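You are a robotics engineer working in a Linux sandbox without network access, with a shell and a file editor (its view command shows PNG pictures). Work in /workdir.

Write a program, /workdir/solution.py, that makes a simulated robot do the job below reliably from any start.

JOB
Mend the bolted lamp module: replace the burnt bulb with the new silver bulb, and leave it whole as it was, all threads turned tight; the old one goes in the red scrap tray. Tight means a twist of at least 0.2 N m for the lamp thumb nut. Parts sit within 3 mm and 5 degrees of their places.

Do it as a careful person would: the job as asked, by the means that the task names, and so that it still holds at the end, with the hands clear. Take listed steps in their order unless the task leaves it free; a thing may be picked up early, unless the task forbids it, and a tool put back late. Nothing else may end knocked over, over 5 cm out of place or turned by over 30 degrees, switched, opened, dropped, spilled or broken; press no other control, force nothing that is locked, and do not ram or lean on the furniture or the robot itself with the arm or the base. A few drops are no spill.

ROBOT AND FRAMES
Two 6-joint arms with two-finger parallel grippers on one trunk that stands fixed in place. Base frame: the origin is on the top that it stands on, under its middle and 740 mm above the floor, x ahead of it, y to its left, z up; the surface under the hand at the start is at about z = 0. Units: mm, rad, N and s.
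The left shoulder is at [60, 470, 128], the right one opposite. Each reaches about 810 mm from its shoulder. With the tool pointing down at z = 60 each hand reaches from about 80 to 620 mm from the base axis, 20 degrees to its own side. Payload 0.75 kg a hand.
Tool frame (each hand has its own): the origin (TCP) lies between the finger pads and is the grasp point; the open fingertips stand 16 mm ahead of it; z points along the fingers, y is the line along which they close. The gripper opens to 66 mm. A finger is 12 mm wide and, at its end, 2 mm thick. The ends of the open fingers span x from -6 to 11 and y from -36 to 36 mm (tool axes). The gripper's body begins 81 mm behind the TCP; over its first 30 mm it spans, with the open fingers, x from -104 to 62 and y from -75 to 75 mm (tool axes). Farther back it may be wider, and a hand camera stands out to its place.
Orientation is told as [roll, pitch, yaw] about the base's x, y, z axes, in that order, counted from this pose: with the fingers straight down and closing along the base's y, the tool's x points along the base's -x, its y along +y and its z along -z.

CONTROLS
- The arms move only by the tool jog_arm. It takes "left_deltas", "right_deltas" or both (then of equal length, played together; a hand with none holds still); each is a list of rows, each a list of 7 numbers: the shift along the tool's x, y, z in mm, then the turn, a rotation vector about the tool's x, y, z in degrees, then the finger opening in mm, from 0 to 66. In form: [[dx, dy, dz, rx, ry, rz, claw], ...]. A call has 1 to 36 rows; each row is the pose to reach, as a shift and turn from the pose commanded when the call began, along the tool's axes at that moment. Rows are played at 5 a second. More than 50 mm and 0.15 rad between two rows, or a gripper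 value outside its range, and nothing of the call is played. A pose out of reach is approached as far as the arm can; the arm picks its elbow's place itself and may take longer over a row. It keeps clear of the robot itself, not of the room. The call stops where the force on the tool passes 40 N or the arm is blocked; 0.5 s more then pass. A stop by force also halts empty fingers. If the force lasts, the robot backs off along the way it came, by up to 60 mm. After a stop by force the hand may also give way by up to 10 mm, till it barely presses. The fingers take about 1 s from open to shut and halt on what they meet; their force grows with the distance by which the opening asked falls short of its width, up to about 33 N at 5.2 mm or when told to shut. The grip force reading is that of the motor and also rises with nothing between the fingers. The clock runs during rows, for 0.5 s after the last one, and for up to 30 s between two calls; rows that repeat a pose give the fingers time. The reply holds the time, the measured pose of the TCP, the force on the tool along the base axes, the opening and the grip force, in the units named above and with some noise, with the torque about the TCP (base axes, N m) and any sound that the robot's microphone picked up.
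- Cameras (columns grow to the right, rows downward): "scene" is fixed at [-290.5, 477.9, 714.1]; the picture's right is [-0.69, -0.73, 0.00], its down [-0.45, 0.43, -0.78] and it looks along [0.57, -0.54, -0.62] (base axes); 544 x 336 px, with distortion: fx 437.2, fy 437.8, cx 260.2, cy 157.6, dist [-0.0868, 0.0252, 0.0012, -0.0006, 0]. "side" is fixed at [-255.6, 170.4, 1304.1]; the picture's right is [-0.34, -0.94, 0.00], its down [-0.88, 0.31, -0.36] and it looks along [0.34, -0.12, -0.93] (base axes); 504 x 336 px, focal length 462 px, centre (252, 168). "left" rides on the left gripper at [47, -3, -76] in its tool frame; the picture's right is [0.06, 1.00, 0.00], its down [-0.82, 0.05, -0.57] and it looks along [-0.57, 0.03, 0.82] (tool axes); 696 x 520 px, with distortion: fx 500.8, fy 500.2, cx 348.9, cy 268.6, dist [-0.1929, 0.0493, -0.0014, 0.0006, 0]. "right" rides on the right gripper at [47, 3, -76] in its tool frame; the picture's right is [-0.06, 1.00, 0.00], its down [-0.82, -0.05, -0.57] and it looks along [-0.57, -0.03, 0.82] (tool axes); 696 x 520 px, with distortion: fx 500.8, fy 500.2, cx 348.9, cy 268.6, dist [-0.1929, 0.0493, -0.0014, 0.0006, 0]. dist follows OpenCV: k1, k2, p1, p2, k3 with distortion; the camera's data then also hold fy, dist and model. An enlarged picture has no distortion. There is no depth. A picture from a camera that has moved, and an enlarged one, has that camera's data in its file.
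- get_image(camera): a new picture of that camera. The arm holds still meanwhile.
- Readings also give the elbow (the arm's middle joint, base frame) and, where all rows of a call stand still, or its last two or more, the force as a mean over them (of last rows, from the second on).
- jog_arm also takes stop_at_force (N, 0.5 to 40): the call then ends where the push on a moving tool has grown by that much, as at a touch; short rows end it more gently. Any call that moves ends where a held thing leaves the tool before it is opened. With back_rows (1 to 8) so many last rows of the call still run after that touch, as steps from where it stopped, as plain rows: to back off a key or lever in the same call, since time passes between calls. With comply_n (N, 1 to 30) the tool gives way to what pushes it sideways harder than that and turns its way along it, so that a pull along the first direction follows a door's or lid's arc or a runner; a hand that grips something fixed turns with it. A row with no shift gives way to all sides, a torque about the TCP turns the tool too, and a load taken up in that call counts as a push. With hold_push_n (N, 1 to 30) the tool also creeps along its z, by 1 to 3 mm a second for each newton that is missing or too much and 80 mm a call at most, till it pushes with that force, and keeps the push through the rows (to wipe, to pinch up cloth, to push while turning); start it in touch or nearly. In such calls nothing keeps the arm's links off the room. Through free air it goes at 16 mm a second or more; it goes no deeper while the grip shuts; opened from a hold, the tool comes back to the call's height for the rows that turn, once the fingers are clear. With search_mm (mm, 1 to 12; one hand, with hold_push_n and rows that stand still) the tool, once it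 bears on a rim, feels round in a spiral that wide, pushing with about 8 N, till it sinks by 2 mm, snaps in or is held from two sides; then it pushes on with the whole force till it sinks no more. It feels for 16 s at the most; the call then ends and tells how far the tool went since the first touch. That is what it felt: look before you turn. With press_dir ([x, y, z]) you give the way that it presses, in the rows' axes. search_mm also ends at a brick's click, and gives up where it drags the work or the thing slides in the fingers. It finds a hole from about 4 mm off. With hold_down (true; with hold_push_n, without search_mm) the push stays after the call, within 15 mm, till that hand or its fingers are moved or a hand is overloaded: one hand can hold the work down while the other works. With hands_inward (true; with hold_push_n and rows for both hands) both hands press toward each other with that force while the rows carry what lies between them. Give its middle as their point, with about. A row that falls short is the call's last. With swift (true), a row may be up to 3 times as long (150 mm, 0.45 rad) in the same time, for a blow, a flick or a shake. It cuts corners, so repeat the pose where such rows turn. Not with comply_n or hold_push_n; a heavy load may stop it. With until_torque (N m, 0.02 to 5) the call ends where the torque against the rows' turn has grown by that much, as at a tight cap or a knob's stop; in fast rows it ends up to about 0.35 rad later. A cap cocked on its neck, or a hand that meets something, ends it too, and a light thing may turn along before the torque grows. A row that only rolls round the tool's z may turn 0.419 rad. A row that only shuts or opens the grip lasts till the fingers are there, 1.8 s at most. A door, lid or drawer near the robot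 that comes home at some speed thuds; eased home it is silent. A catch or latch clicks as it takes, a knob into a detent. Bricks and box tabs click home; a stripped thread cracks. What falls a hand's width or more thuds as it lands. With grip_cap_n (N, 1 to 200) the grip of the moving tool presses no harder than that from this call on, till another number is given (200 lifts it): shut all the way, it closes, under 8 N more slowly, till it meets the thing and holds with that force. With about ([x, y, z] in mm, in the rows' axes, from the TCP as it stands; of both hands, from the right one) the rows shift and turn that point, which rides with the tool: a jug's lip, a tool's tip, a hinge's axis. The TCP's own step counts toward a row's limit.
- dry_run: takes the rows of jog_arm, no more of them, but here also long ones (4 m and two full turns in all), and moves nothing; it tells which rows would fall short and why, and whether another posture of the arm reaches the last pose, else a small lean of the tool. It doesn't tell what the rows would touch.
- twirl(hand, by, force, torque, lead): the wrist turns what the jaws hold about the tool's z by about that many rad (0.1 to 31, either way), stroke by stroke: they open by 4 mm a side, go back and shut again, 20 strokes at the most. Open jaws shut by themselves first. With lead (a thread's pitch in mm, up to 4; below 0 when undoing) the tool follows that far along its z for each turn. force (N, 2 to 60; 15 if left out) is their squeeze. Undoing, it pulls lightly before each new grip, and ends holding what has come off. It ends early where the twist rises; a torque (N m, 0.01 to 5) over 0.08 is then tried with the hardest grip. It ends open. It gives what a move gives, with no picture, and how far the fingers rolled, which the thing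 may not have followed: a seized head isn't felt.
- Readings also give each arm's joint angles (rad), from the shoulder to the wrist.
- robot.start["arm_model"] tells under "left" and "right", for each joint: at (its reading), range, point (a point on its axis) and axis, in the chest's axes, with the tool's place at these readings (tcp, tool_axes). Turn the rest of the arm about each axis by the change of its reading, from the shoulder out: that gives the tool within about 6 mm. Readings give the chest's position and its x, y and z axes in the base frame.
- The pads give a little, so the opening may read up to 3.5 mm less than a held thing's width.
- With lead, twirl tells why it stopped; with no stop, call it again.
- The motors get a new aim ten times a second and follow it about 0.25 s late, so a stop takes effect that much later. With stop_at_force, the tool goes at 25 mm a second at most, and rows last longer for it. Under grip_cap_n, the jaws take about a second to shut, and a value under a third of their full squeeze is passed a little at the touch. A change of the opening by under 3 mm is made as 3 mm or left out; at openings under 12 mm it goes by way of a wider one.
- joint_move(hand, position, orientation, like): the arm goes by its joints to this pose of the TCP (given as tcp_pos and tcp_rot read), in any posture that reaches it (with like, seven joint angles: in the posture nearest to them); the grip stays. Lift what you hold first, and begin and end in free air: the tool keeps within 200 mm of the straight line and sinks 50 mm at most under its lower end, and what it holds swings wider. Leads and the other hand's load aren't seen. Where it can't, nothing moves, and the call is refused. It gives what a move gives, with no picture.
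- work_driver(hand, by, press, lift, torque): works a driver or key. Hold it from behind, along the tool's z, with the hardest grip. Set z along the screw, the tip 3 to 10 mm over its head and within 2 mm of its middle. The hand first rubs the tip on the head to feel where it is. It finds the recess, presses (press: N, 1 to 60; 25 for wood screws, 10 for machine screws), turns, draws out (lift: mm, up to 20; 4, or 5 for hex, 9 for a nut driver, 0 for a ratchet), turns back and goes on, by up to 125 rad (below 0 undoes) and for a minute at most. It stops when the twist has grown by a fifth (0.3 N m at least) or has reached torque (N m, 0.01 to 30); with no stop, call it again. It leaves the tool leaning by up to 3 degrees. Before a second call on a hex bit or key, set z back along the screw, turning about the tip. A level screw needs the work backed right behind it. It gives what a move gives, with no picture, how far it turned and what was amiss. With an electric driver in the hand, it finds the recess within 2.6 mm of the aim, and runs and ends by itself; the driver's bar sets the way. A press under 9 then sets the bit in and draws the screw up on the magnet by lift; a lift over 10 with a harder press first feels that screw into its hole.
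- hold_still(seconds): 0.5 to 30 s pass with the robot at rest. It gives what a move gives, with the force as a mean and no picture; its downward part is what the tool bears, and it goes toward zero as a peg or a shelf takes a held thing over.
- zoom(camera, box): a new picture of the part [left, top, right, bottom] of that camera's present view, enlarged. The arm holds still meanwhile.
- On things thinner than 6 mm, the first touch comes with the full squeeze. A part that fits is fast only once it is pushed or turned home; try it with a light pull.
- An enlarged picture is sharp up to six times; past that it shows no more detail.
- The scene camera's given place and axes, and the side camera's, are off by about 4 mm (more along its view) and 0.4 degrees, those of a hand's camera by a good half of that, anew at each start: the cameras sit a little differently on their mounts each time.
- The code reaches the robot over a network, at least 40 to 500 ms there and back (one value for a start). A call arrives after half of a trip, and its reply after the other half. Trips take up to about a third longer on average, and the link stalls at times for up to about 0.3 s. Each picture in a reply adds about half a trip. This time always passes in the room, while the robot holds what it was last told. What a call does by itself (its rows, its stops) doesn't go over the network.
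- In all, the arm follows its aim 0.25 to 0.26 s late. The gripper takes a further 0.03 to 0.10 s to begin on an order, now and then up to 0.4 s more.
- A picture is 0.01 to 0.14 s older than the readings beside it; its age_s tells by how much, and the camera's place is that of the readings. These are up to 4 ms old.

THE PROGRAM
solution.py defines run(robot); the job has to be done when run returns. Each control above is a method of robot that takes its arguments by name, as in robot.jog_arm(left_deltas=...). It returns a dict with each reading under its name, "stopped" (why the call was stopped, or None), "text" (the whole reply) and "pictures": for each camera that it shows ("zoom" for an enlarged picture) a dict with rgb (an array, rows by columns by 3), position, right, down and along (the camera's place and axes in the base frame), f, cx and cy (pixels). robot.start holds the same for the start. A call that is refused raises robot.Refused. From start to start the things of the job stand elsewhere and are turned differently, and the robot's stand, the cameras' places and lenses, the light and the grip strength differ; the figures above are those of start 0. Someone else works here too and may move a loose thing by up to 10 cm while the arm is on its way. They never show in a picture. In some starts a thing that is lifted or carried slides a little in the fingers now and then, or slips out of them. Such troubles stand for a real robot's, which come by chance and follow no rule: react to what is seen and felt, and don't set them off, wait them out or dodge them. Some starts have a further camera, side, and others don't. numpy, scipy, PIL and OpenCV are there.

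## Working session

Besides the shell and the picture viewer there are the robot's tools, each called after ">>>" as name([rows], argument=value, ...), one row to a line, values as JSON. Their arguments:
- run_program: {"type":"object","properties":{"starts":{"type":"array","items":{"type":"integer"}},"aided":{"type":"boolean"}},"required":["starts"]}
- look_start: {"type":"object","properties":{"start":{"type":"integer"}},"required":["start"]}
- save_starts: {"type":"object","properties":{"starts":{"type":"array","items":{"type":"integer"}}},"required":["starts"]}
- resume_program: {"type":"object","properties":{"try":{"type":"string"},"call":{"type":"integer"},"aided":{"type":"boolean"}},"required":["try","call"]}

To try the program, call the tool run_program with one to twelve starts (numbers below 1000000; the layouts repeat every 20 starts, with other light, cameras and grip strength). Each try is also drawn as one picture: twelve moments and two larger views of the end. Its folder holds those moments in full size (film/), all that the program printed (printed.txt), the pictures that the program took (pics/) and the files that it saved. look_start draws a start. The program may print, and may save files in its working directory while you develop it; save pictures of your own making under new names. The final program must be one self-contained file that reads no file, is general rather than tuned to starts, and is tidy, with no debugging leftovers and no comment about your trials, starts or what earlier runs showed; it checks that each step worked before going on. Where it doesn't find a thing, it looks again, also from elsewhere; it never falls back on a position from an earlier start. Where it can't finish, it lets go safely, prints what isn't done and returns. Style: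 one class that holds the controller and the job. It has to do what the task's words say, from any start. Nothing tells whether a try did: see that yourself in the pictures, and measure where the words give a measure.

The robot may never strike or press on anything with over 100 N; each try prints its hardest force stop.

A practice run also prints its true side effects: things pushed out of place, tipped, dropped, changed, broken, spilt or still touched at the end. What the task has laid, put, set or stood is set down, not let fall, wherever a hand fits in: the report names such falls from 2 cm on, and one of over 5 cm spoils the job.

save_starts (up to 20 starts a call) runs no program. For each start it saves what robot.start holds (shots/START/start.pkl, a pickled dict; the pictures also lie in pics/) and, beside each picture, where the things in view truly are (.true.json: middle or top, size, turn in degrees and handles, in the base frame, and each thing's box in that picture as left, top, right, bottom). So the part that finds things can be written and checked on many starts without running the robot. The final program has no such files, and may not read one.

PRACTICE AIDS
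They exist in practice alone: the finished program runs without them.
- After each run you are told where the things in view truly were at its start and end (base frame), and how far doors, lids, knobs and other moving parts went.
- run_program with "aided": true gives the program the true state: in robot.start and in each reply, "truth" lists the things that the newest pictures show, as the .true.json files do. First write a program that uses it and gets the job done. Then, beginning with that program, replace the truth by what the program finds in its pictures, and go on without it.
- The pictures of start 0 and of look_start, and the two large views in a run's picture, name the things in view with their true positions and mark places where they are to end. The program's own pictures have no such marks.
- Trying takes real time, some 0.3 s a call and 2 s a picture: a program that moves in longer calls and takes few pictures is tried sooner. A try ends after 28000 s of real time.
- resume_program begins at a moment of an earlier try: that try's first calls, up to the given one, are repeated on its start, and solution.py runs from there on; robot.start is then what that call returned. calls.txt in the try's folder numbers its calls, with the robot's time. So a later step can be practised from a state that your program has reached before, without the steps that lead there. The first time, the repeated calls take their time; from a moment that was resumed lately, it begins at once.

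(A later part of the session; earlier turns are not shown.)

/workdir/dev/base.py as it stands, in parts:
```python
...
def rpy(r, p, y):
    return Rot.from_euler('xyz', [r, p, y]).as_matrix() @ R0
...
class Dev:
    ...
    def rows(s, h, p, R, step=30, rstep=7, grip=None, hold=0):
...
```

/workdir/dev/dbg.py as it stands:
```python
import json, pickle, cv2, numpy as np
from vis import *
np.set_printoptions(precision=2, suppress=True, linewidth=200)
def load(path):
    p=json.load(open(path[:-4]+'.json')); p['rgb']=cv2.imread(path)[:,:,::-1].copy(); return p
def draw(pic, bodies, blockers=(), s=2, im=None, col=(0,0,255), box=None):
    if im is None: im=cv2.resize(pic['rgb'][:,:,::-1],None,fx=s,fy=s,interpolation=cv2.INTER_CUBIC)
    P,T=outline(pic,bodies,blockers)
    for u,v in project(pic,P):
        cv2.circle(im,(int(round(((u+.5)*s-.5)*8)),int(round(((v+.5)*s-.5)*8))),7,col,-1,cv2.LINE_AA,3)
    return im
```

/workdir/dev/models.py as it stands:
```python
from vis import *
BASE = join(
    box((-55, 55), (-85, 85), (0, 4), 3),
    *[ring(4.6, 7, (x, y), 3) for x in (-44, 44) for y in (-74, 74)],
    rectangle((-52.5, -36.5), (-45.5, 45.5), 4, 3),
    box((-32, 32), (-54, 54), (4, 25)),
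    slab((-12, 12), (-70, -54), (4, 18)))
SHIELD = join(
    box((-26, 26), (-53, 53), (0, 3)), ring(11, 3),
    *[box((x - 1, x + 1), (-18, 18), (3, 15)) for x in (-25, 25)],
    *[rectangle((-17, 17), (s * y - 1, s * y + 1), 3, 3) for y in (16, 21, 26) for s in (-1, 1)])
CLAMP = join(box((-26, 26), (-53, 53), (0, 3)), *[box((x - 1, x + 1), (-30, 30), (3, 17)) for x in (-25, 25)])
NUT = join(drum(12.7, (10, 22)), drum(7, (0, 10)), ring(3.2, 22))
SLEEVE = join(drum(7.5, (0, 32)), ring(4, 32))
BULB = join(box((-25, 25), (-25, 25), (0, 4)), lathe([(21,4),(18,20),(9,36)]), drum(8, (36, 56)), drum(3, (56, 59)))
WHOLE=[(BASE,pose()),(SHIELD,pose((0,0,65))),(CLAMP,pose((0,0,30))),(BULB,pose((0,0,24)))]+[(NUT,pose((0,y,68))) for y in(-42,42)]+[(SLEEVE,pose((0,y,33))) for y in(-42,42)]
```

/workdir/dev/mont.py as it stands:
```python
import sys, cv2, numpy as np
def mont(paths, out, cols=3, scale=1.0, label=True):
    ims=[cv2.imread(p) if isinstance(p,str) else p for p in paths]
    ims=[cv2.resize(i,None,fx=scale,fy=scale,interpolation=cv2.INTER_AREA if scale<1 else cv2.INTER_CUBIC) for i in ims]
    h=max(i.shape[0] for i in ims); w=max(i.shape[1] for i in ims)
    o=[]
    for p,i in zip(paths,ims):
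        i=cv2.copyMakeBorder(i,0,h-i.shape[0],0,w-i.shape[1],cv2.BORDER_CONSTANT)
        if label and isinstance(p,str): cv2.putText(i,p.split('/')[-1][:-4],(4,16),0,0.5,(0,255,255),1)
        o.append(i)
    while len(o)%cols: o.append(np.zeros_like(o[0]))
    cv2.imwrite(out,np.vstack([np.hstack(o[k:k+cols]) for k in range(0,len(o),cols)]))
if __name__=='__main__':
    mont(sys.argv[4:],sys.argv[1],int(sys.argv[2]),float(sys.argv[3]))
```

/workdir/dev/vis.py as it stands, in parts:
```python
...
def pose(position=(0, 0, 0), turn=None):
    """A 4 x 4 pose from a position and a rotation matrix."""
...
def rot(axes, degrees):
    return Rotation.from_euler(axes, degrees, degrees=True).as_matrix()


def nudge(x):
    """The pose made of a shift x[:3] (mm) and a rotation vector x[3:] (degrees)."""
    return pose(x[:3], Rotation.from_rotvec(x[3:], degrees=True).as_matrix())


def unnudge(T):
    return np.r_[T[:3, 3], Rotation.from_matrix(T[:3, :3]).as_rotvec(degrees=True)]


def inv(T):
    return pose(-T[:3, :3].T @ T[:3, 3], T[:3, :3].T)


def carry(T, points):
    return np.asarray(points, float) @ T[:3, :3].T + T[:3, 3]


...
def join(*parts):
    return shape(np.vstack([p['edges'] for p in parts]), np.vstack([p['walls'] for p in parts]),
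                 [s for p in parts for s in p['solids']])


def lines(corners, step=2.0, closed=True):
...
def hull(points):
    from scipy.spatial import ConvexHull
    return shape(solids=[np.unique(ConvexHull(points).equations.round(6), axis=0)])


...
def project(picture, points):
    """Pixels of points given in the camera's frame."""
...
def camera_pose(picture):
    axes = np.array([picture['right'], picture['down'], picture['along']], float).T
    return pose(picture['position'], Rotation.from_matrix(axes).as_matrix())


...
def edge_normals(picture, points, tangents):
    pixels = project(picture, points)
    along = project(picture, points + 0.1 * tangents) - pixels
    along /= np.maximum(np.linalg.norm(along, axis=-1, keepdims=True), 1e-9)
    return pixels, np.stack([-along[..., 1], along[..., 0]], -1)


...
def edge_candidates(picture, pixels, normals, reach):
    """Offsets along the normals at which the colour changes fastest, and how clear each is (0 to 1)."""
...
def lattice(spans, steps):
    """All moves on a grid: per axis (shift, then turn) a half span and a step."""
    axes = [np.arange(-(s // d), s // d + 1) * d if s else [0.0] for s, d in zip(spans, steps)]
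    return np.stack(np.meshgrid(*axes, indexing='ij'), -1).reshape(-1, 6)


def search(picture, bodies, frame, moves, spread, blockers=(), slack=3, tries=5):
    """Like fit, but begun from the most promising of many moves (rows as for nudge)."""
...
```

>>> run_program(starts=[0,16,38,27])

```text
start 0: the program ran to its end; ended at 229 s after 108 calls; force stops 0; side effects: none; picture: runs/005_start0/film.png
truly, at the start (base frame, mm): new silver bulb middle [193.0, 210.0, 28.0], turned -50.0 degrees; bulb clamp middle [250.0, 50.0, 39.0], turned -90.0 degrees; heat shield middle [250.0, 50.0, 72.0], turned -90.0 degrees; spacer sleeve middle [250.0, 92.0, 49.0], turned -90.0 degrees; spacer sleeve middle [250.0, 8.0, 49.0], turned -90.0 degrees; lamp thumb nut middle [250.0, 92.0, 79.0], turned -90.0 degrees; lamp thumb nut middle [250.0, 8.0, 79.0], turned -90.0 degrees; burnt bulb middle [250.0, 50.0, 52.0], turned -90.0 degrees; red scrap tray top [270.0, -240.0, 4.0], turned -90.0 degrees; lamp module leaflet middle [522.0, 135.0, 133.0], turned -89.0 degrees; red scrap tray middle [270.0, -240.0, 18.0], turned -90.0 degrees
truly, at the end (base frame, mm): new silver bulb middle [193.0, 210.0, 28.0], turned -50.0 degrees; bulb clamp middle [250.0, 50.0, 39.0], turned -90.0 degrees; heat shield middle [250.0, 50.0, 72.0], turned -90.0 degrees; spacer sleeve middle [250.0, 92.0, 49.0], turned -90.0 degrees; lamp thumb nut middle [250.0, 92.0, 79.0], turned -90.0 degrees; lamp thumb nut middle [250.0, 8.0, 79.0], turned -90.0 degrees; burnt bulb middle [250.0, 50.0, 52.0], turned -90.0 degrees; red scrap tray top [270.0, -240.0, 4.0], turned -90.0 degrees; red scrap tray middle [270.0, -240.0, 18.0], turned -90.0 degrees; lamp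 module leaflet middle [522.0, 135.0, 133.0], turned -89.0 degrees

start 16: the program ran to its end; ended at 230 s after 108 calls; force stops 0; side effects: none; picture: runs/005_start16/film.png
truly, at the start (base frame, mm): new silver bulb middle [346.0, 175.0, 28.0], turned 129.0 degrees; bulb clamp middle [300.0, 0.0, 39.0], turned -90.0 degrees; heat shield middle [300.0, 0.0, 72.0], turned -90.0 degrees; spacer sleeve middle [300.0, -42.0, 49.0], turned -90.0 degrees; lamp thumb nut middle [300.0, 42.0, 79.0], turned -90.0 degrees; lamp thumb nut middle [300.0, -42.0, 79.0], turned -90.0 degrees; burnt bulb middle [300.0, 0.0, 52.0], turned -90.0 degrees; red scrap tray top [320.0, -290.0, 4.0], turned -90.0 degrees; red scrap tray middle [320.0, -290.0, 18.0], turned -90.0 degrees; lamp module leaflet middle [590.0, 96.0, 133.0], turned -93.0 degrees
truly, at the end (base frame, mm): new silver bulb middle [346.0, 175.0, 28.0], turned 129.0 degrees; bulb clamp middle [300.0, 0.0, 39.0], turned -90.0 degrees; heat shield middle [300.0, 0.0, 72.0], turned -90.0 degrees; spacer sleeve middle [300.0, -42.0, 49.0], turned -90.0 degrees; lamp thumb nut middle [300.0, 42.0, 79.0], turned -90.0 degrees; lamp thumb nut middle [300.0, -42.0, 79.0], turned -90.0 degrees; burnt bulb middle [300.0, 0.0, 52.0], turned -90.0 degrees; red scrap tray top [320.0, -290.0, 4.0], turned -90.0 degrees; red scrap tray middle [320.0, -290.0, 18.0], turned -90.0 degrees; lamp module leaflet middle [590.0, 96.0, 133.0], turned -93.0 degrees

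start 38: the program ran to its end; ended at 231 s after 108 calls; force stops 0; side effects: none; picture: runs/005_start38/film.png
truly, at the start (base frame, mm): new silver bulb middle [231.0, 305.0, 28.0], turned -62.0 degrees; bulb clamp middle [250.0, 150.0, 39.0], turned -90.0 degrees; heat shield middle [250.0, 150.0, 72.0], turned -90.0 degrees; spacer sleeve middle [250.0, 192.0, 49.0], turned -90.0 degrees; spacer sleeve middle [250.0, 108.0, 49.0], turned -90.0 degrees; lamp thumb nut middle [250.0, 192.0, 79.0], turned -90.0 degrees; lamp thumb nut middle [250.0, 108.0, 79.0], turned -90.0 degrees; burnt bulb middle [250.0, 150.0, 52.0], turned -90.0 degrees; red scrap tray top [270.0, -140.0, 4.0], turned -90.0 degrees; red scrap tray middle [270.0, -140.0, 18.0], turned -90.0 degrees; lamp module leaflet middle [537.0, 169.0, 133.0], turned -88.0 degrees
truly, at the end (base frame, mm): new silver bulb middle [231.0, 305.0, 28.0], turned -62.0 degrees; bulb clamp middle [250.0, 150.0, 39.0], turned -90.0 degrees; heat shield middle [250.0, 150.0, 72.0], turned -90.0 degrees; spacer sleeve middle [250.0, 108.0, 49.0], turned -90.0 degrees; lamp thumb nut middle [250.0, 192.0, 79.0], turned -90.0 degrees; lamp thumb nut middle [250.0, 108.0, 79.0], turned -90.0 degrees; burnt bulb middle [250.0, 150.0, 52.0], turned -90.0 degrees; red scrap tray top [270.0, -140.0, 4.0], turned -90.0 degrees; red scrap tray middle [270.0, -140.0, 18.0], turned -90.0 degrees; lamp module leaflet middle [537.0, 169.0, 133.0], turned -88.0 degrees

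start 27: the program crashed; ended at 4 s after 3 calls; force stops 0; side effects: none; picture: runs/005_start27/film.png
truly, at the start (base frame, mm): new silver bulb middle [369.0, 60.0, 28.0], turned -122.0 degrees; bulb clamp middle [250.0, 0.0, 39.0], turned -90.0 degrees; heat shield middle [250.0, 0.0, 72.0], turned -90.0 degrees; spacer sleeve middle [250.0, 42.0, 49.0], turned -90.0 degrees; spacer sleeve middle [250.0, -42.0, 49.0], turned -90.0 degrees; lamp thumb nut middle [250.0, 42.0, 79.0], turned -90.0 degrees; lamp thumb nut middle [250.0, -42.0, 79.0], turned -90.0 degrees; burnt bulb middle [250.0, 0.0, 52.0], turned -90.0 degrees; red scrap tray top [270.0, -290.0, 4.0], turned -90.0 degrees; lamp module leaflet middle [529.0, -66.0, 133.0], turned -87.0 degrees; red scrap tray middle [270.0, -290.0, 18.0], turned -90.0 degrees
truly, at the end (base frame, mm): new silver bulb middle [369.0, 60.0, 28.0], turned -122.0 degrees; bulb clamp middle [250.0, 0.0, 39.0], turned -90.0 degrees; heat shield middle [250.0, 0.0, 72.0], turned -90.0 degrees; spacer sleeve middle [250.0, 42.0, 49.0], turned -90.0 degrees; spacer sleeve middle [250.0, -42.0, 49.0], turned -90.0 degrees; lamp thumb nut middle [250.0, 42.0, 79.0], turned -90.0 degrees; lamp thumb nut middle [250.0, -42.0, 79.0], turned -90.0 degrees; burnt bulb middle [250.0, 0.0, 52.0], turned -90.0 degrees; red scrap tray top [270.0, -290.0, 4.0], turned -90.0 degrees; red scrap tray middle [270.0, -290.0, 18.0], turned -90.0 degrees; lamp module leaflet middle [529.0, -66.0, 133.0], turned -87.0 degrees
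Traceback (most recent call last):
  File "solution.py", line 75, in run
    d.go(h,p,rpyd(rng.uniform(-6,6),rng.uniform(-6,6),rng.uniform(-40,40)),tag='rnd',hold=2)
    ~~~~^^^^^^^^^^^^^^^^^^^^^^^^^^^^^^^^^^^^^^^^^^^^^^^^^^^^^^^^^^^^^^^^^^^^^^^^^^^^^^^^^^^^
  File "solution.py", line 57, in go
    r = s.take(s.robot.jog_arm(**{h+'_deltas': [[float(v) for v in r] for r in rows]}, **kw))
               ~~~~~~~~~~~~~~~^^^^^^^^^^^^^^^^^^^^^^^^^^^^^^^^^^^^^^^^^^^^^^^^^^^^^^^^^^^^^^
Refused: 66.1 is not a number from 0 to 66
```

```bash
cd /workdir; cat > dev/an4.py <<'EOF'
import sys; sys.path.insert(0,'dev')
from base import *; from kin import *
np.set_printoptions(precision=1, suppress=True, linewidth=200)
for run in ('005_start0','005_start16','005_start38'):
  D=pickle.load(open(f'runs/{run}/log.pkl','rb'))
  for h in('left','right'):
    K=Kin(D['arm'][h]); prev=None; rows=[]; Q=[]
    for e in D['log']:
        if e['h']!=h or e['tag']=='grip': continue
        q=np.array(e[h+'_joint angles'])[IDX]
        pm=np.array(e[h+'_tcp_pos']); Rm=rpy(*e[h+'_tcp_rot'])
        qm=K.ik(pm,Rm,q); qc=K.ik(*e['cmd'],q); J=K.fk(q,True)[2]; Q.append(q)
        if prev is not None:
            pb=e['cmd'][0]+(prev[0]-e['cmd'][0])*0.1; Rb=e['cmd'][1]@Rot.from_rotvec(0.1*Rot.from_matrix(e['cmd'][1].T@prev[1]).as_rotvec()).as_matrix()
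            rows.append((qc-q,qc-K.ik(pb,Rb,qc),qc-K.ik(*prev,qc),J[2],q))
        prev=e['cmd']
    L,V,DQ,G,Q=map(np.array,zip(*rows))
    print(run,h)
    for j in range(6):
        m=(abs(DQ[:,j])>0.06)&(np.sign(V[:,j])==np.sign(DQ[:,j]))&(abs(V[:,j])>0.004)
        A=np.c_[np.ones(m.sum()),G[m,j]/400 if j in(1,2) else np.zeros(m.sum()),np.sign(V[m,j]),np.sign(V[m,j])*abs(G[m,j])/400 if j in(1,2) else np.zeros(m.sum())]
        x=np.linalg.lstsq(A,L[m,j]*1000,rcond=None)[0]
        print('  j',j,m.sum(),x,'rms %.1f'%np.std(L[m,j]*1000-A@x), 'G range',np.percentile(G[:,j],[0,100]))
print(np.sort((Q[:,5]*1000))[:30])
EOF
python3 dev/an4.py; python3 dev/mont.py view/a.png 3 0.9 $(ls runs/005_start16/pics/0*_left.png | tail -5) $(ls runs/005_start16/pics/*_right.png | tail -1)
```

```text
005_start0 left
  j 0 35 [-0.1  0.   3.2  0. ] rms 1.7 G range [0. 0.]
  j 1 37 [ 0.6 21.7  5.3 12.2] rms 1.9 G range [-516.  -214.9]
  j 2 36 [ 2.8 11.8 -5.5 16.3] rms 2.7 G range [-312.7 -247.3]
  j 3 21 [0.1 0.  3.7 0. ] rms 1.7 G range [-20.6  56.4]
  j 4 29 [0.  0.  2.9 0. ] rms 2.7 G range [-18.5  36.1]
  j 5 40 [0.8 0.  4.  0. ] rms 2.6 G range [-0.  0.]
005_start0 right
  j 0 36 [-0.5  0.   3.3  0. ] rms 2.2 G range [0. 0.]
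  j 1 36 [ 7.5 25.8  2.5 14.9] rms 2.5 G range [-484.8 -215.1]
  j 2 40 [-11.3  -5.   -6.8  21.1] rms 3.0 G range [-314.5 -249.6]
  j 3 21 [0.5 0.  2.9 0. ] rms 2.6 G range [-18.5  56.3]
  j 4 26 [0.8 0.  4.4 0. ] rms 2.9 G range [-19.1  34.1]
  j 5 38 [-1.1  0.   3.7  0. ] rms 2.8 G range [-0.  0.]
005_start16 left
  j 0 35 [-0.1  0.   2.   0. ] rms 2.2 G range [0. 0.]
  j 1 37 [-2.4 18.   0.7 16.4] rms 2.8 G range [-515.3 -215.8]
  j 2 36 [ 3.8 14.4 -3.3 16. ] rms 4.2 G range [-312.6 -246.9]
  j 3 21 [0.4 0.  1.7 0. ] rms 1.7 G range [-20.6  56.3]
  j 4 29 [0.  0.  4.7 0. ] rms 3.4 G range [-17.8  36.1]
  j 5 40 [0.3 0.  3.3 0. ] rms 3.1 G range [-0.  0.]
005_start16 right
  j 0 36 [-0.7  0.   2.7  0. ] rms 2.8 G range [0. 0.]
  j 1 36 [-0.8 17.5  9.4  8.1] rms 2.8 G range [-485.  -214.8]
  j 2 40 [ -1.1   8.5  19.1 -16.7] rms 4.6 G range [-314.8 -248.7]
  j 3 21 [0.7 0.  2.7 0. ] rms 2.0 G range [-18.3  55.8]
  j 4 26 [0.6 0.  3.7 0. ] rms 3.8 G range [-19.5  35.2]
  j 5 38 [-1.   0.   4.4  0. ] rms 3.4 G range [-0.  0.]
005_start38 left
  j 0 35 [0. 0. 3. 0.] rms 2.0 G range [0. 0.]
  j 1 37 [ 3.6 22.9  2.9 14.1] rms 1.7 G range [-515.2 -215.5]
  j 2 36 [ 9.5 22.2 -4.9 19.8] rms 2.4 G range [-312.4 -248.4]
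  j 3 21 [-0.3  0.   2.7  0. ] rms 1.8 G range [-20.9  56.2]
  j 4 29 [-0.2  0.   4.1  0. ] rms 2.6 G range [-18.2  35.4]
  j 5 40 [0.6 0.  3.3 0. ] rms 2.6 G range [-0.  0.]
005_start38 right
  j 0 36 [-0.7  0.   2.7  0. ] rms 2.1 G range [0. 0.]
  j 1 36 [ 5.  23.1  4.1 12.8] rms 2.2 G range [-485.7 -215.1]
  j 2 40 [-3.1  7.4  0.4  9.9] rms 2.9 G range [-315.2 -248.4]
  j 3 21 [0.4 0.  2.5 0. ] rms 2.1 G range [-18.3  56.3]
  j 4 26 [1.7 0.  4.3 0. ] rms 3.2 G range [-19.9  34.9]
  j 5 38 [-0.9  0.   3.   0. ] rms 2.9 G range [-0.  0.]
[ 222.  223.  274.  431.  452.  469.  546.  572.  632.  730.  780.  780.  803.  871.  895.  904.  951.  962. 1018. 1023. 1049. 1089. 1147. 1175. 1182. 1215. 1248. 1253. 1375. 1381.]
```

View /workdir/view/a.png

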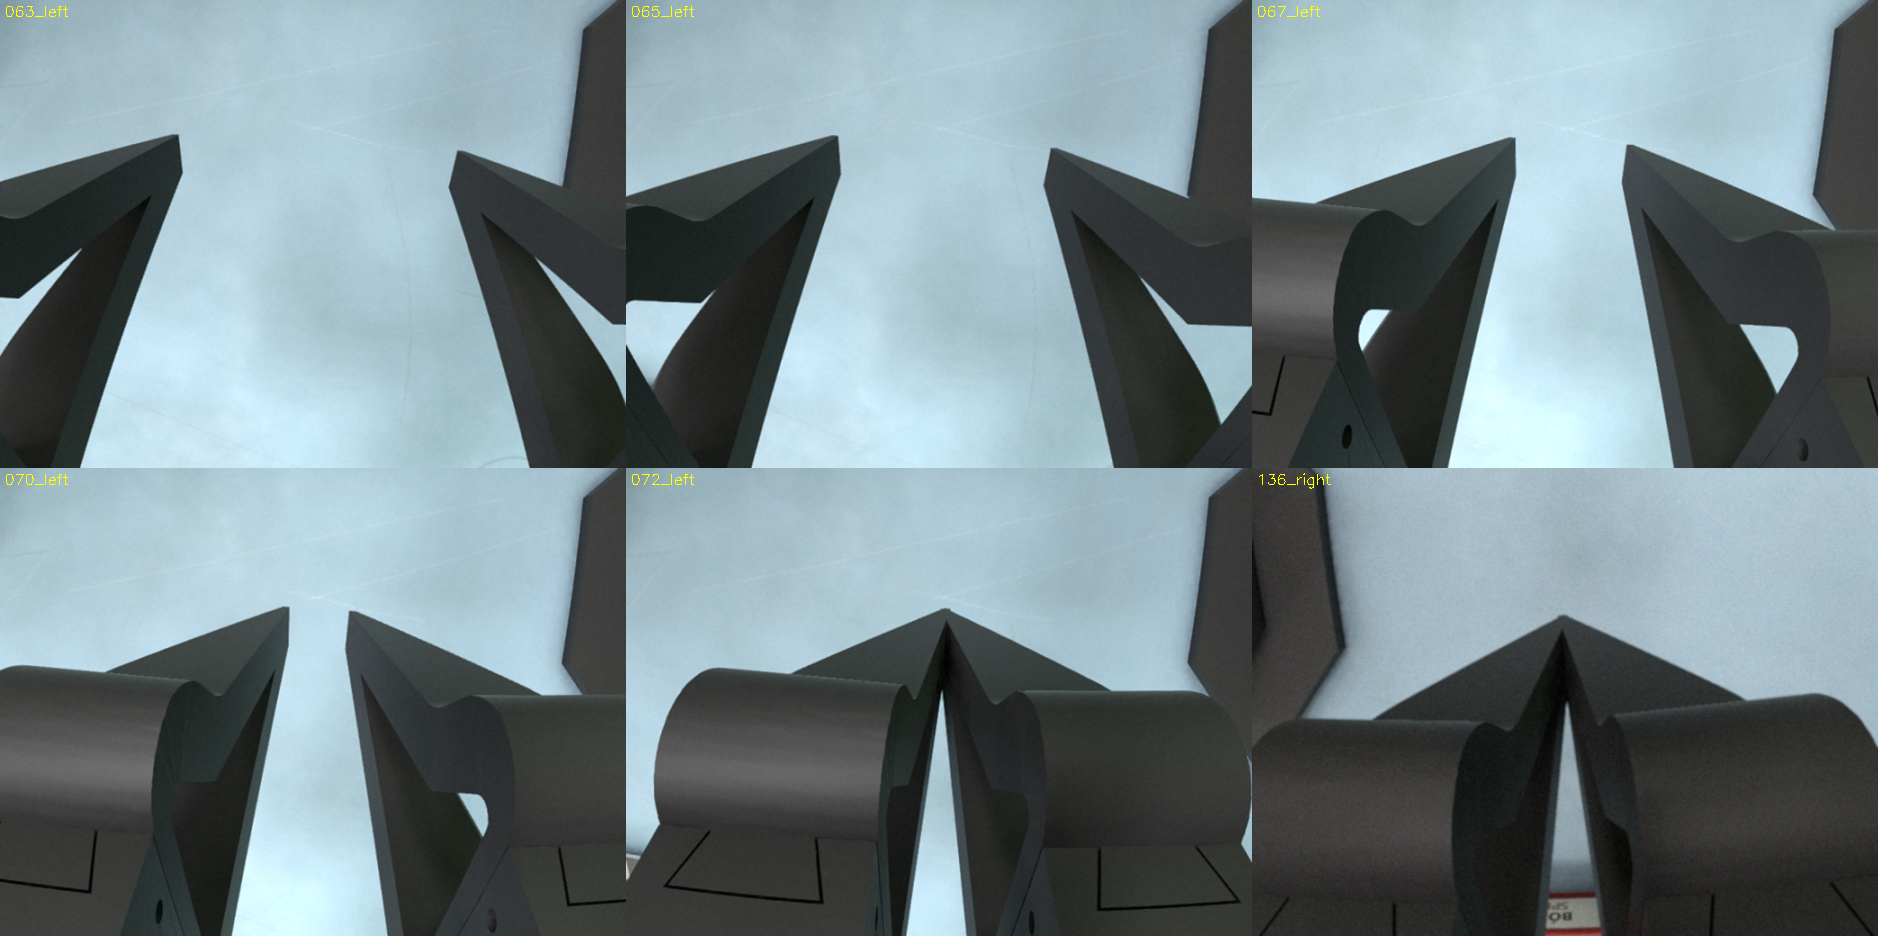

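```bash
cd /workdir; cat > dev/an5.py <<'EOF'
import sys; sys.path.insert(0,'dev')
from dbg import *; from base import rpy
from scipy.optimize import least_squares
D=pickle.load(open('runs/005_start16/log.pkl','rb'))
E=[e for e in D['log'] if e['tag']=='grip' and e['h']=='left']
print([ (e['left_finger_gap'],e['left_grasp_force']) for e in E])
for s in('0','16','38'):
  for e in [e for e in pickle.load(open(f'runs/005_start{s}/log.pkl','rb'))['log'] if e['tag']=='grip'][::5]:
    h=e['h']; print(s,h,(inv(pose(e[h+'_tcp_pos'],rpy(*e[h+'_tcp_rot'])))@camera_pose(e['pic']))[:3].ravel().round(3).tolist())
e=E[0]; CT=inv(camera_pose(e['pic']))@pose(e['left_tcp_pos'],rpy(*e['left_tcp_rot']))
pts=dict(A=[(0,-1,178,135),(1,-1,212,136),(2,-1,263,138),(3,-1,289,139),(0,1,457,151),(1,1,425,148),(2,1,375,145),(3,1,349,143)],
 B=[(0,-1,182,172),(1,-1,214,174),(2,-1,264,177),(3,-1,289,177),(0,1,449,187),(1,1,418,185),(2,1,370,182),(3,1,346,181)],
 C=[(0,-1,151,195),(1,-1,188,197),(2,-1,246,200),(3,-1,274,202),(0,1,481,212),(1,1,445,210),(2,1,389,206),(3,1,361,204)],
 D=[(0,-1,30,217),(1,-1,79,221),(2,-1,168,225),(3,-1,218,227),(1,1,572,245),(2,1,485,241),(3,1,436,239)],
 bump=[(1,-1,14,206),(2,-1,131,211),(3,-1,190,213),(4,-1,279,217),(2,1,525,230),(3,1,471,227),(4,1,396,223)],
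 bumpo=[(3,-1,20,197),(4,-1,94,200),(4,1,562,222)],
 hole=[(2,-1,95,437),(3,-1,159,443),(2,1,551,449),(3,1,491,452)],
 under=[(0,-1,18,297),(1,-1,76,302),(2,-1,167,310),(3,-1,216,313),(1,1,562,324),(2,1,478,323),(3,1,430,322)])
for n,ob in pts.items():
    def res(x):
        return np.concatenate([project(e['pic'],carry(CT,[x[0],s*(x[1]+E[k]['left_finger_gap']/2)+x[3],x[2]]))-(np.array([u,v])+.5)/.9+.5 for k,s,u,v in ob])
    r=least_squares(res,[0,0,0,0]); print(n,r.x,np.std(r.fun).round(2))
EOF
python3 dev/an5.py
```

```text
[(66.0, 0.1), (50.1, 0.1), (26.1, 0.0), (14.1, 0.2), (0.0, 25.4)]
0 left [0.058, -0.818, -0.573, 47.055, 0.998, 0.047, 0.034, -2.403, -0.001, -0.574, 0.819, -75.723]
0 right [-0.062, -0.817, -0.574, 46.934, 0.998, -0.052, -0.035, 2.763, -0.001, -0.575, 0.818, -75.274]
16 left [0.06, -0.817, -0.573, 46.912, 0.998, 0.05, 0.034, -2.437, 0.001, -0.574, 0.819, -75.337]
16 right [-0.06, -0.817, -0.573, 46.943, 0.998, -0.048, -0.035, 3.174, 0.001, -0.574, 0.819, -75.222]
38 left [0.061, -0.817, -0.573, 46.782, 0.998, 0.05, 0.035, -2.205, 0.0, -0.574, 0.819, -75.282]
38 right [-0.059, -0.818, -0.572, 47.053, 0.998, -0.047, -0.035, 2.762, 0.001, -0.573, 0.819, -75.325]
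A [ 6.82 -0.07 22.59  1.09] 0.25
B [-2.75 -0.18 22.04  1.22] 0.43
C [0.5  1.82 4.93 1.09] 0.68
D [ 16.3    6.72 -29.54   1.4 ] 2.39
bump [ 25.69   5.37 -41.52   0.65] 2.56
bumpo [ 28.25  20.02 -44.11   0.33] 0.99
hole [ 10.71   7.72 -55.45   1.02] 0.47
under [  8.88   5.92 -36.81   1.1 ] 0.7
```

```bash
cd /workdir; cat > dev/an6.py <<'EOF'
import sys; sys.path.insert(0,'dev')
from dbg import *; from base import rpy
from scipy.optimize import least_squares
from mont import mont
def mountT(h):
    s=1 if h=='left' else -1
    return pose((47,-2.7*s,-75.5),Rotation.from_matrix(np.array([[0.06*s,-0.817,-0.573],[0.998,0.049*s,0.0345*s],[0,-0.574,0.819]])).as_matrix())
def finger(P,gap):
    # P: A(3) B(3) Bdir(2) Ao(1) Odir(2)
    out=[]
    for s in(-1,1):
        m=lambda p:(p[0],s*(p[1]+gap/2),p[2])
        A=P[0:3];B=P[3:6];B2=B+60*np.array([P[6],P[7],-1]);Ao=A+[0,P[8],0];O2=Ao+45*np.array([P[9],P[10],-1])
        out+=[lines([m(A),m(B)],1.0,False),lines([m(B),m(B2)],2.5,False),lines([m(Ao),m(O2)],2.5,False)]
    return join(*out)
sets=[]
for s in('0','16','38'):
  L=pickle.load(open(f'runs/005_start{s}/log.pkl','rb'))['log']
  for h in('left','right'): sets.append((h,[(e['pic'],e[h+'_finger_gap']) for e in L if e['tag']=='grip' and e['h']==h][:4]))
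P=np.array([6.8,-.07,22.6,-2.75,-.18,22.0,-0.16,0.03,1.2,0.2,0.3])
# rough directions from picks in the first set of start 16
h,ps=sets[2]; CT=inv(mountT(h))@pose((0,1.1,0))
def dist(a,b,gap,s,uv):
    t=np.linspace(0,1.3,400)[:,None]; X=a+(b-a)*t; X=X*[1,s,1]+[0,s*gap/2,0]
    return np.linalg.norm(project(ps[0][0],carry(CT,X))-np.array(uv)/.9,axis=1).min()
B=P[3:6];Ao=P[:3]+[0,1.2,0]
r=least_squares(lambda d:[dist(B,B+60*np.array([d[0],d[1],-1]),g,s,uv) for g,s,uv in[(66,-1,(80,467)),(26,-1,(196,467)),(14,-1,(232,467)),(66,1,(529,467)),(26,1,(421,467))]],[-.15,.03],diff_step=.02); P[6:8]=r.x; print(r.x,r.fun)
r=least_squares(lambda d:[dist(Ao,Ao+45*np.array([d[0],d[1],-1]),g,s,uv) for g,s,uv in[(66,-1,(0,182)),(26,-1,(65,203)),(14,-1,(105,204)),(66,1,(625,215)),(26,1,(582,229))]],[.2,.4],diff_step=.02); P[9:11]=r.x; print(r.x,r.fun)
X=np.zeros((len(sets),6))
for it in range(3):
    obs=[]
    for i,(h,ps) in enumerate(sets):
        C=inv(mountT(h))
        if it==0:
            mv,sc,n=search(ps[0][0],[(finger(P,66),pose())],C,lattice((6,6,9,0,0,0),(.5,.5,1,1,1,1)),(5,5,5,.3,.3,.3)); X[i]=unnudge(mv); print(h,X[i],sc,n)
        for pic,gap in ps:
            pts=carry(C@nudge(X[i]),finger(P,gap)['edges'][:,:3]); tn=finger(P,gap)['edges'][:,3:]@C[:3,:3].T
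            px,nr=edge_normals(pic,pts,tn); pl,cl=edge_candidates(pic,px,nr,4)
            ok=(cl[:,0]>0.75)&(px>5).all(1)&(px<(690,514)).all(1)
            obs.append((i,C,pic,gap,ok,px+nr*pl[:,:1],nr))
    n0=len(finger(P,66)['edges'])
    def pts_of(P,gap,ref=P.copy()):
        out=[]
        for s in(-1,1):
            def seg(P):
                A=P[0:3];B=P[3:6];B2=B+60*np.array([P[6],P[7],-1]);Ao=A+[0,P[8],0];O2=Ao+45*np.array([P[9],P[10],-1]); return [(A,B,1.),(B,B2,2.5),(Ao,O2,2.5)]
            for (a,b,st),(a0,b0,_) in zip(seg(P),seg(ref)):
                n=round(np.linalg.norm(b0-a0)/st); t=(np.arange(n)[:,None]+.5)/n
                out.append((a+(b-a)*t+[0,gap/2,0])*[1,s,1])
        return np.vstack(out)
    P0=P.copy()
    def res(x):
        XX=x[11:].reshape(-1,6)
        r=[((project(pic,carry(C@nudge(XX[i]),pts_of(x[:11],gap)))-uv)*nr).sum(1)[ok] for i,C,pic,gap,ok,uv,nr in obs]
        return np.r_[np.concatenate(r),(XX/[3,3,3,.3,.3,.3]).ravel(),(x[:11]-P0)*.1,(x[2]-x[5])*10,(x[8]-1.2)*10]
    r=least_squares(res,np.r_[P,X.ravel()],loss='soft_l1',f_scale=.5); P=r.x[:11]; X=r.x[11:].reshape(-1,6)
    print(P.round(3).tolist(),np.median(abs(r.fun)))
print(X)
allx=[]
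for s in range(20):
    for h in('left','right'):
        pic=load(f'shots/{s}/pics/000_{h}.png')
        mv,sc,n=search(pic,[(finger(P,66),pose())],inv(mountT(h)),lattice((6,6,9,0,0,0),(.5,.5,1,1,1,1)),(5,5,5,.3,.3,.3))
        allx.append(np.r_[unnudge(mv),sc])
allx=np.array(allx); print(allx[:8]); print('mean L',allx[::2].mean(0),'R',allx[1::2].mean(0),'\nstd',allx.std(0),'min',allx.min(0),'max',allx.max(0))
EOF
python3 dev/an6.py
```

```text
[-0.37  0.1 ] [0.59 0.69 0.53 0.82 1.07]
[0.18 0.51] [1.03 0.77 0.55 2.12 2.08]
left [-0.52  0.41 -4.04  0.42 -0.05 -0.  ] 0.8333451729015516 102
right [-2.34  1.25 -2.8  -0.3  -0.04 -0.02] 0.8941891976013541 103
left [0.16 0.96 0.4  0.09 0.08 0.03] 0.8591588168301075 105
right [ 0.79 -0.45 -5.39 -0.08  0.18 -0.16] 0.8407937919931605 99
left [ 2.08 -1.34 -6.45  0.23  0.08  0.21] 0.7854658778621233 98
right [ 2.95  1.39 -7.58 -0.03  0.27 -0.27] 0.8483321783762466 97
[7.497, -0.071, 17.748, -2.463, -0.141, 17.693, -0.367, 0.103, 1.342, 0.191, 0.459] 0.1341576093384981
[7.519, -0.071, 17.484, -2.432, -0.141, 17.432, -0.367, 0.103, 1.361, 0.19, 0.463] 0.13203048340142376
[7.521, -0.07, 17.465, -2.428, -0.142, 17.41, -0.367, 0.103, 1.357, 0.19, 0.462] 0.1303206035559203
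[[-1.07  0.37  0.62  0.45 -0.18  0.05]
 [-2.86  1.29  1.83 -0.32 -0.13 -0.04]
 [-0.43  0.93  5.14  0.08 -0.03  0.03]
 [ 0.25 -0.44 -0.75 -0.09  0.16 -0.2 ]
 [ 1.57 -1.41 -1.86  0.2  -0.06  0.17]
 [ 2.47  1.4  -3.11 -0.04  0.19 -0.32]]
[[-1.07  0.37  0.63  0.43 -0.18  0.    0.92]
 [-2.89  1.26  1.89 -0.32 -0.14 -0.05  0.93]
 [ 1.17 -2.45 -2.31  0.2   0.    0.18  0.93]
 [ 1.21 -1.18  0.57  0.07 -0.13 -0.13  0.87]
 [ 3.28  0.97 -2.89  0.25 -0.1   0.19  0.89]
 [ 2.97  0.09 -1.92  0.02 -0.06 -0.19  0.93]
 [ 0.72  0.41 -3.16  0.41 -0.14  0.14  0.93]
 [ 2.07 -0.09 -4.44 -0.25 -0.11 -0.12  0.89]]
mean L [ 0.72  0.36 -0.96  0.19 -0.03  0.15  0.91] R [ 1.41 -0.11 -2.05 -0.1  -0.03 -0.16  0.9 ] 
std [2.17 1.26 2.58 0.19 0.12 0.2  0.02] min [-4.09 -2.45 -6.51 -0.4  -0.31 -0.38  0.86] max [6.8  3.51 5.07 0.43 0.29 0.47 0.94]
```

```bash
cd /workdir
cat >> dev/models.py <<'EOF'


def fingers(gap):
    """Both fingers in the tool's frame: their outline near the tips, and their bulk."""
    parts = []
    for side in (-1, 1):
        def at(*points):
            return [(x, side * (y + gap / 2), z) for x, y, z in points]
        bump = [(16 + 11.5 * np.cos(a), y, -50 + 11.5 * np.sin(a)) for a in np.arange(12) * np.pi / 6 for y in (5.5, 27)]
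        parts += [lines(at((8.6, -0.07, 16), (-1.4, -0.14, 16)), 1.0, False),
                  lines(at((-1.4, -0.14, 16), (-23.4, 6.04, -44)), 2.5, False),
                  lines(at((8.6, 1.29, 16), (17.15, 22.08, -29)), 2.5, False),
                  hull(at((8.4, 0.1, 15.8), (-1.2, 0.1, 15.8), (8.4, 1.1, 15.8), (-1.2, 1.1, 15.8), (16.9, 4.9, -29),
                          (16.9, 21.8, -29), (-29, 8, -60), (-29, 36, -60), (20, 8, -60), (20, 34, -60))),
                  hull(at(*bump, (20, 5.5, -75), (20, 45, -75), (0, 45, -60)))]
    return join(*parts)
EOF
cat > dev/ctl.py <<'EOF'
from types import SimpleNamespace
from vis import *
from models import *

DOWN = np.diag([-1.0, 1.0, -1.0])       # the tool's axes with the fingers straight down
JOINTS = [0, 1, 3, 4, 5, 6]             # the six of the seven listed joints that move
OPEN = 66.0
LOCAL_SPREAD = np.array([0.8, 0.8, 0.8, 0.3, 0.3, 0.3])


class Trouble(Exception):
    pass


def upright(position, yaw=0.0, pitch=0.0):
    """The pose of a tool that points down."""
    return pose(position, rot('yz', (pitch, yaw)) @ DOWN)


def difference(a, b):
    """Shift and turn, in base axes, that lead from pose a to pose b."""
    return np.r_[b[:3, 3] - a[:3, 3], Rotation.from_matrix(b[:3, :3] @ a[:3, :3].T).as_rotvec(degrees=True)]


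def shifted(T, x):
    """Pose T moved by a shift, and perhaps a turn about its own origin, in base axes."""
    turn = Rotation.from_rotvec(x[3:], degrees=True).as_matrix() if len(x) == 6 else np.eye(3)
    return pose(T[:3, 3] + x[:3], turn @ T[:3, :3])


class LampMender:
    def __init__(self, robot):
        self.robot = robot
        self.reading = dict(robot.start)
        self.arms = {side: self.new_arm(side) for side in ('left', 'right')}

    # ------------------------------------------------------------ arms and readings

    def new_arm(self, side):
        model, chest = self.reading['arm_model'][side], np.array(self.reading['chest position'])
        axes = np.array(model['axis'])[JOINTS]
        arm = SimpleNamespace(
            side=side, at=np.degrees(model['at'])[JOINTS], limits=np.degrees(model['range'])[JOINTS],
            pivots=np.array(model['point'])[JOINTS] + chest, axes=axes / np.linalg.norm(axes, axis=1)[:, None],
            rest=pose(model['tcp'] + chest, Rotation.from_matrix(np.transpose(model['tool_axes'])).as_matrix()),
            error=np.zeros(15), doubt=np.diag(np.r_[1, 1, 1.5, 2.5, 2.5, 3, 8, 8, 2, LOCAL_SPREAD] ** 2),
            play=np.ones(6), grip=OPEN, q=None, held=None)
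        self.read_arm(arm)
        sag, play = self.give(arm, arm.q)
        arm.aim = self.forward(arm, arm.q + sag + play * (0, 0.8, 0, 0, 0, 0))[0]
        picture = self.reading['pictures'][side]
        arm.mount = inv(self.forward(arm, arm.q)[0]) @ camera_pose(picture)
        move, score, _ = search(picture, [(fingers(OPEN), pose())], inv(arm.mount),
                                lattice((9, 6, 10, 0, 0, 0), (0.5, 0.5, 1, 1, 1, 1)), (4, 4, 4, 0.25, 0.25, 0.25))
        print(side, 'mount', unnudge(move), score)
        arm.mount = inv(move) @ arm.mount
        return arm

    @staticmethod
    def forward(arm, q):
        """The tool's pose at joint angles q (degrees), and its shift and turn per degree of each joint."""
        turns = Rotation.from_rotvec(arm.axes * (q - arm.at)[:, None], degrees=True).as_matrix()
        T, pivots, axes = np.eye(4), [], []
        for pivot, axis, turn in zip(arm.pivots, arm.axes, turns):
            pivots.append(carry(T, pivot))
            axes.append(T[:3, :3] @ axis)
            T = T @ pose(pivot - turn @ pivot, turn)
        T = T @ arm.rest
        return T, np.vstack([np.radians(np.cross(axes, T[:3, 3] - pivots)).T, np.transpose(axes)])

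    def inverse(self, arm, goal, q):
        """The joint angles next to q that bring the tool to the goal; None if it is out of reach."""
        for _ in range(40):
            T, jacobian = self.forward(arm, q)
            miss = difference(T, goal)
            if np.abs(miss).max() < 0.005:
                return q
            step = np.linalg.solve(jacobian.T @ jacobian + 1e-4 * np.eye(6), jacobian.T @ miss)
            q = q + step * min(1, 15 / np.abs(step).max())
        return None

    def read_arm(self, arm):
        q = np.degrees(self.reading[arm.side + '_joint angles'])[JOINTS]
        read = pose(self.reading[arm.side + '_tcp_pos'],
                    Rotation.from_euler('xyz', self.reading[arm.side + '_tcp_rot']).as_matrix() @ DOWN)
        T, jacobian = self.forward(arm, q)
        weight = np.array([0.05] * 3 + [0.02] * 3) ** -2
        q = q + np.linalg.solve(jacobian.T * weight @ jacobian + 0.02 ** -2 * np.eye(6),
                                jacobian.T * weight @ difference(T, read))
        if arm.q is not None:
            keep = np.r_[np.ones(9), np.full(6, np.exp(-np.abs(q - arm.q).sum() / 60))]
            arm.error = arm.error * keep
            arm.doubt = arm.doubt * np.outer(keep, keep) + np.diag((1 - keep ** 2) * np.r_[np.zeros(9), LOCAL_SPREAD ** 2])
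        arm.q, arm.gap = q, self.reading[arm.side + '_finger_gap']

    def call(self, name, **arguments):
        reply = getattr(self.robot, name)(**arguments)
        self.reading.update(reply)
        if 'time' in reply:
            for arm in self.arms.values():
                self.read_arm(arm)
        return reply

    def tool(self, arm):
        """Where the tool truly is."""
        return shifted(self.forward(arm, arm.q + arm.error[:6])[0], arm.error[9:] + np.r_[arm.error[6:9], 0, 0, 0])

    def joints_for(self, arm, goal, q):
        """The joint readings, next to q, at which the tool truly is at the goal."""
        q = self.inverse(arm, shifted(goal, -arm.error[9:] - np.r_[arm.error[6:9], 0, 0, 0]), q + arm.error[:6])
        return None if q is None else q - arm.error[:6]

    def learn_error(self, arm, seen, noise=(0.15, 0.15, 0.2, 0.12, 0.12, 0.08)):
        """Kalman step on the joints' offsets, the base's shift and a local remainder, from a seen tool pose."""
        effect = np.c_[self.forward(arm, arm.q + arm.error[:6])[1], np.eye(6)[:, :3], np.eye(6)]
        gain = arm.doubt @ effect.T @ np.linalg.inv(effect @ arm.doubt @ effect.T + np.diag(np.square(noise)))
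        before = arm.error
        for _ in range(3):
            arm.error = before + gain @ (difference(self.tool(arm), seen) + effect @ (arm.error - before))
        arm.doubt = arm.doubt - gain @ effect @ arm.doubt + np.diag(np.r_[np.zeros(9), 0.1 * LOCAL_SPREAD ** 2])

    # ------------------------------------------------------------ motion

    def give(self, arm, q):
        """Per joint (degrees): how far gravity holds it off its command, and how far friction does."""
        lever = self.forward(arm, q)[1][2]
        sag = np.array([0, 0.164, 0.066, 0, 0, 0]) * lever
        return sag, arm.play * (np.array([0.18, 0.17, 0.46, 0.2, 0.26, 0.24]) + np.array([0, 0.115, 0, 0, 0, 0]) * abs(lever))

    def play_rows(self, arm, aims, grips, **options):
        """Send the aims (poses as the robot reads them). Returns why the robot stopped, or None."""
        for k in range(0, len(aims), 36):
            rows = [[*map(float, unnudge(inv(arm.aim) @ aim)), float(grip)]
                    for aim, grip in zip(aims[k:k + 36], grips[k:k + 36])]
            reply = self.call('jog_arm', **{arm.side + '_deltas': rows}, **options)
            arm.aim = aims[k:k + 36][-1]
            if reply['stopped']:
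                self.lose_aim(arm)
                return reply['stopped']
        return None

    def lose_aim(self, arm):
        arm.aim = self.forward(arm, arm.q + self.give(arm, arm.q)[0])[0]

    def glide(self, arm, *goals, speed=120.0, grip=None, free=True, **options):
        """Move the tool through the goals in straight lines, leading each joint by its friction and sag."""
        if grip is not None:
            arm.grip = grip
        T, path = self.tool(arm), [arm.q]
        for goal in goals:
            way = difference(T, goal)
            count = int(np.ceil(max(np.linalg.norm(way[:3]) / (speed / 5), np.linalg.norm(way[3:]) / 6.5, 1)))
            for share in np.arange(1, count + 1) / count:
                path.append(self.joints_for(arm, shifted(T, way * share), path[-1]))
                if path[-1] is None:
                    raise Trouble('a pose is out of reach')
            T = goal
        path = np.array(path)
        steps = np.diff(path, axis=0)
        heading = np.clip(steps * len(steps) / 0.03, -1, 1)
        gives = [self.give(arm, q) for q in path]
        commands = [q + sag + play * h for q, (sag, play), h in zip(path, gives, np.vstack([heading[:1], heading]))]
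        commands += [commands[-1]] * 2 + [path[-1] + gives[-1][0]]
        stopped = self.play_rows(arm, [self.forward(arm, q)[0] for q in commands], [arm.grip] * len(commands), **options)
        short = path[-1] - arm.q
        if free and not stopped:
            moved = (np.abs(arm.q - path[max(0, len(path) - 4)]) > 0.1) & (np.abs(heading[-1]) == 1)
            arm.aim = self.forward(arm, commands[-1] - 0.6 * short * moved)[0]
        self.last_short = short
        return stopped

    # ------------------------------------------------------------ seeing

    def snap(self, arm):
        return self.call('get_image', camera=arm.side)['pictures'][arm.side]

    def blockers(self, arm):
        return [(fingers(arm.gap), inv(arm.mount))]

    def sight(self, arm, picture, wide=False):
        """Correct the knowledge of the tool's pose from a picture of the module."""
        camera = self.tool(arm) @ arm.mount
        bodies = [(body, inv(camera) @ self.module @ T) for body, T in self.built]
        moves = lattice((0, 0, 8, 8, 8, 6), (1, 1, 8, 0.6, 0.6, 2)) if wide else lattice((0, 0, 0, 1.8, 1.8, 0), (1, 1, 1, 0.3, 0.3, 1))
        move, score, count = search(picture, bodies, np.eye(4), moves, (15, 15, 15, 6, 6, 6) if wide else (3, 3, 3, 1, 1, 1), self.blockers(arm), tries=5 if wide else 2)
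        seen = camera @ inv(move) @ inv(arm.mount)
        print('  sight %.2f %d' % (score, count), difference(self.tool(arm), seen))
        if score > 0.35 and count > 60:
            self.learn_error(arm, seen)
            return True
        return False
EOF
cat > dev/build.sh <<'EOF'
#!/bin/bash
cd /workdir; cat dev/vis.py dev/models.py dev/ctl.py "$@" | grep -v -E '^from (vis|models|ctl) import' > solution.py; python3 -m py_compile solution.py
EOF
chmod +x dev/build.sh
cat > dev/e4.py <<'EOF'
np.set_printoptions(precision=2, suppress=True, linewidth=200)
def run(robot):
    m=LampMender(robot); L,R=m.arms['left'],m.arms['right']
    c=[t for t in robot.start['truth'] if t['name']=='heat shield'][0]['centre']
    m.module=pose((c[0],c[1],0)); m.built=WHOLE
    m.glide(R,upright((250,-330,250)))
    at=lambda x,y,z,yaw=0,pitch=0: upright((c[0]+x,c[1]+y,z),yaw,pitch)
    m.glide(L,at(-30,0,190)); m.sight(L,m.snap(L),True)
    for g in (at(-20,30,150,-40),at(-20,-20,150,40),at(0,42,125)):
        m.glide(L,g); print('miss',difference(m.tool(L),g),m.last_short); m.sight(L,m.snap(L))
    print(L.error)
    rng=np.random.default_rng(1)
    for k in range(12):
        g=at(*(rng.uniform(-1,1,3)*[3,3,6]+[0,42,125]))
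        for i in range(3):
            d=difference(m.tool(L),g)
            m.glide(L,g,speed=40); print(k,i,'want',d[:3],'miss',difference(m.tool(L),g),'q',m.last_short*17.45)
        if k%3==0: m.sight(L,m.snap(L))
    for k in range(10):
        g=at(0,42,(160,120)[k%2]); m.glide(L,g,speed=50); print(k,'miss',difference(m.tool(L),g),'q',m.last_short*17.45)
    for k in range(8):
        g=at(0,42,160-5*k); m.glide(L,g,speed=25); print(k,'miss',difference(m.tool(L),g),'q',m.last_short*17.45)
    m.call('hold_still',seconds=5); print('miss',difference(m.tool(L),g))
EOF
dev/build.sh dev/e4.py
```

```text
(no output)
```

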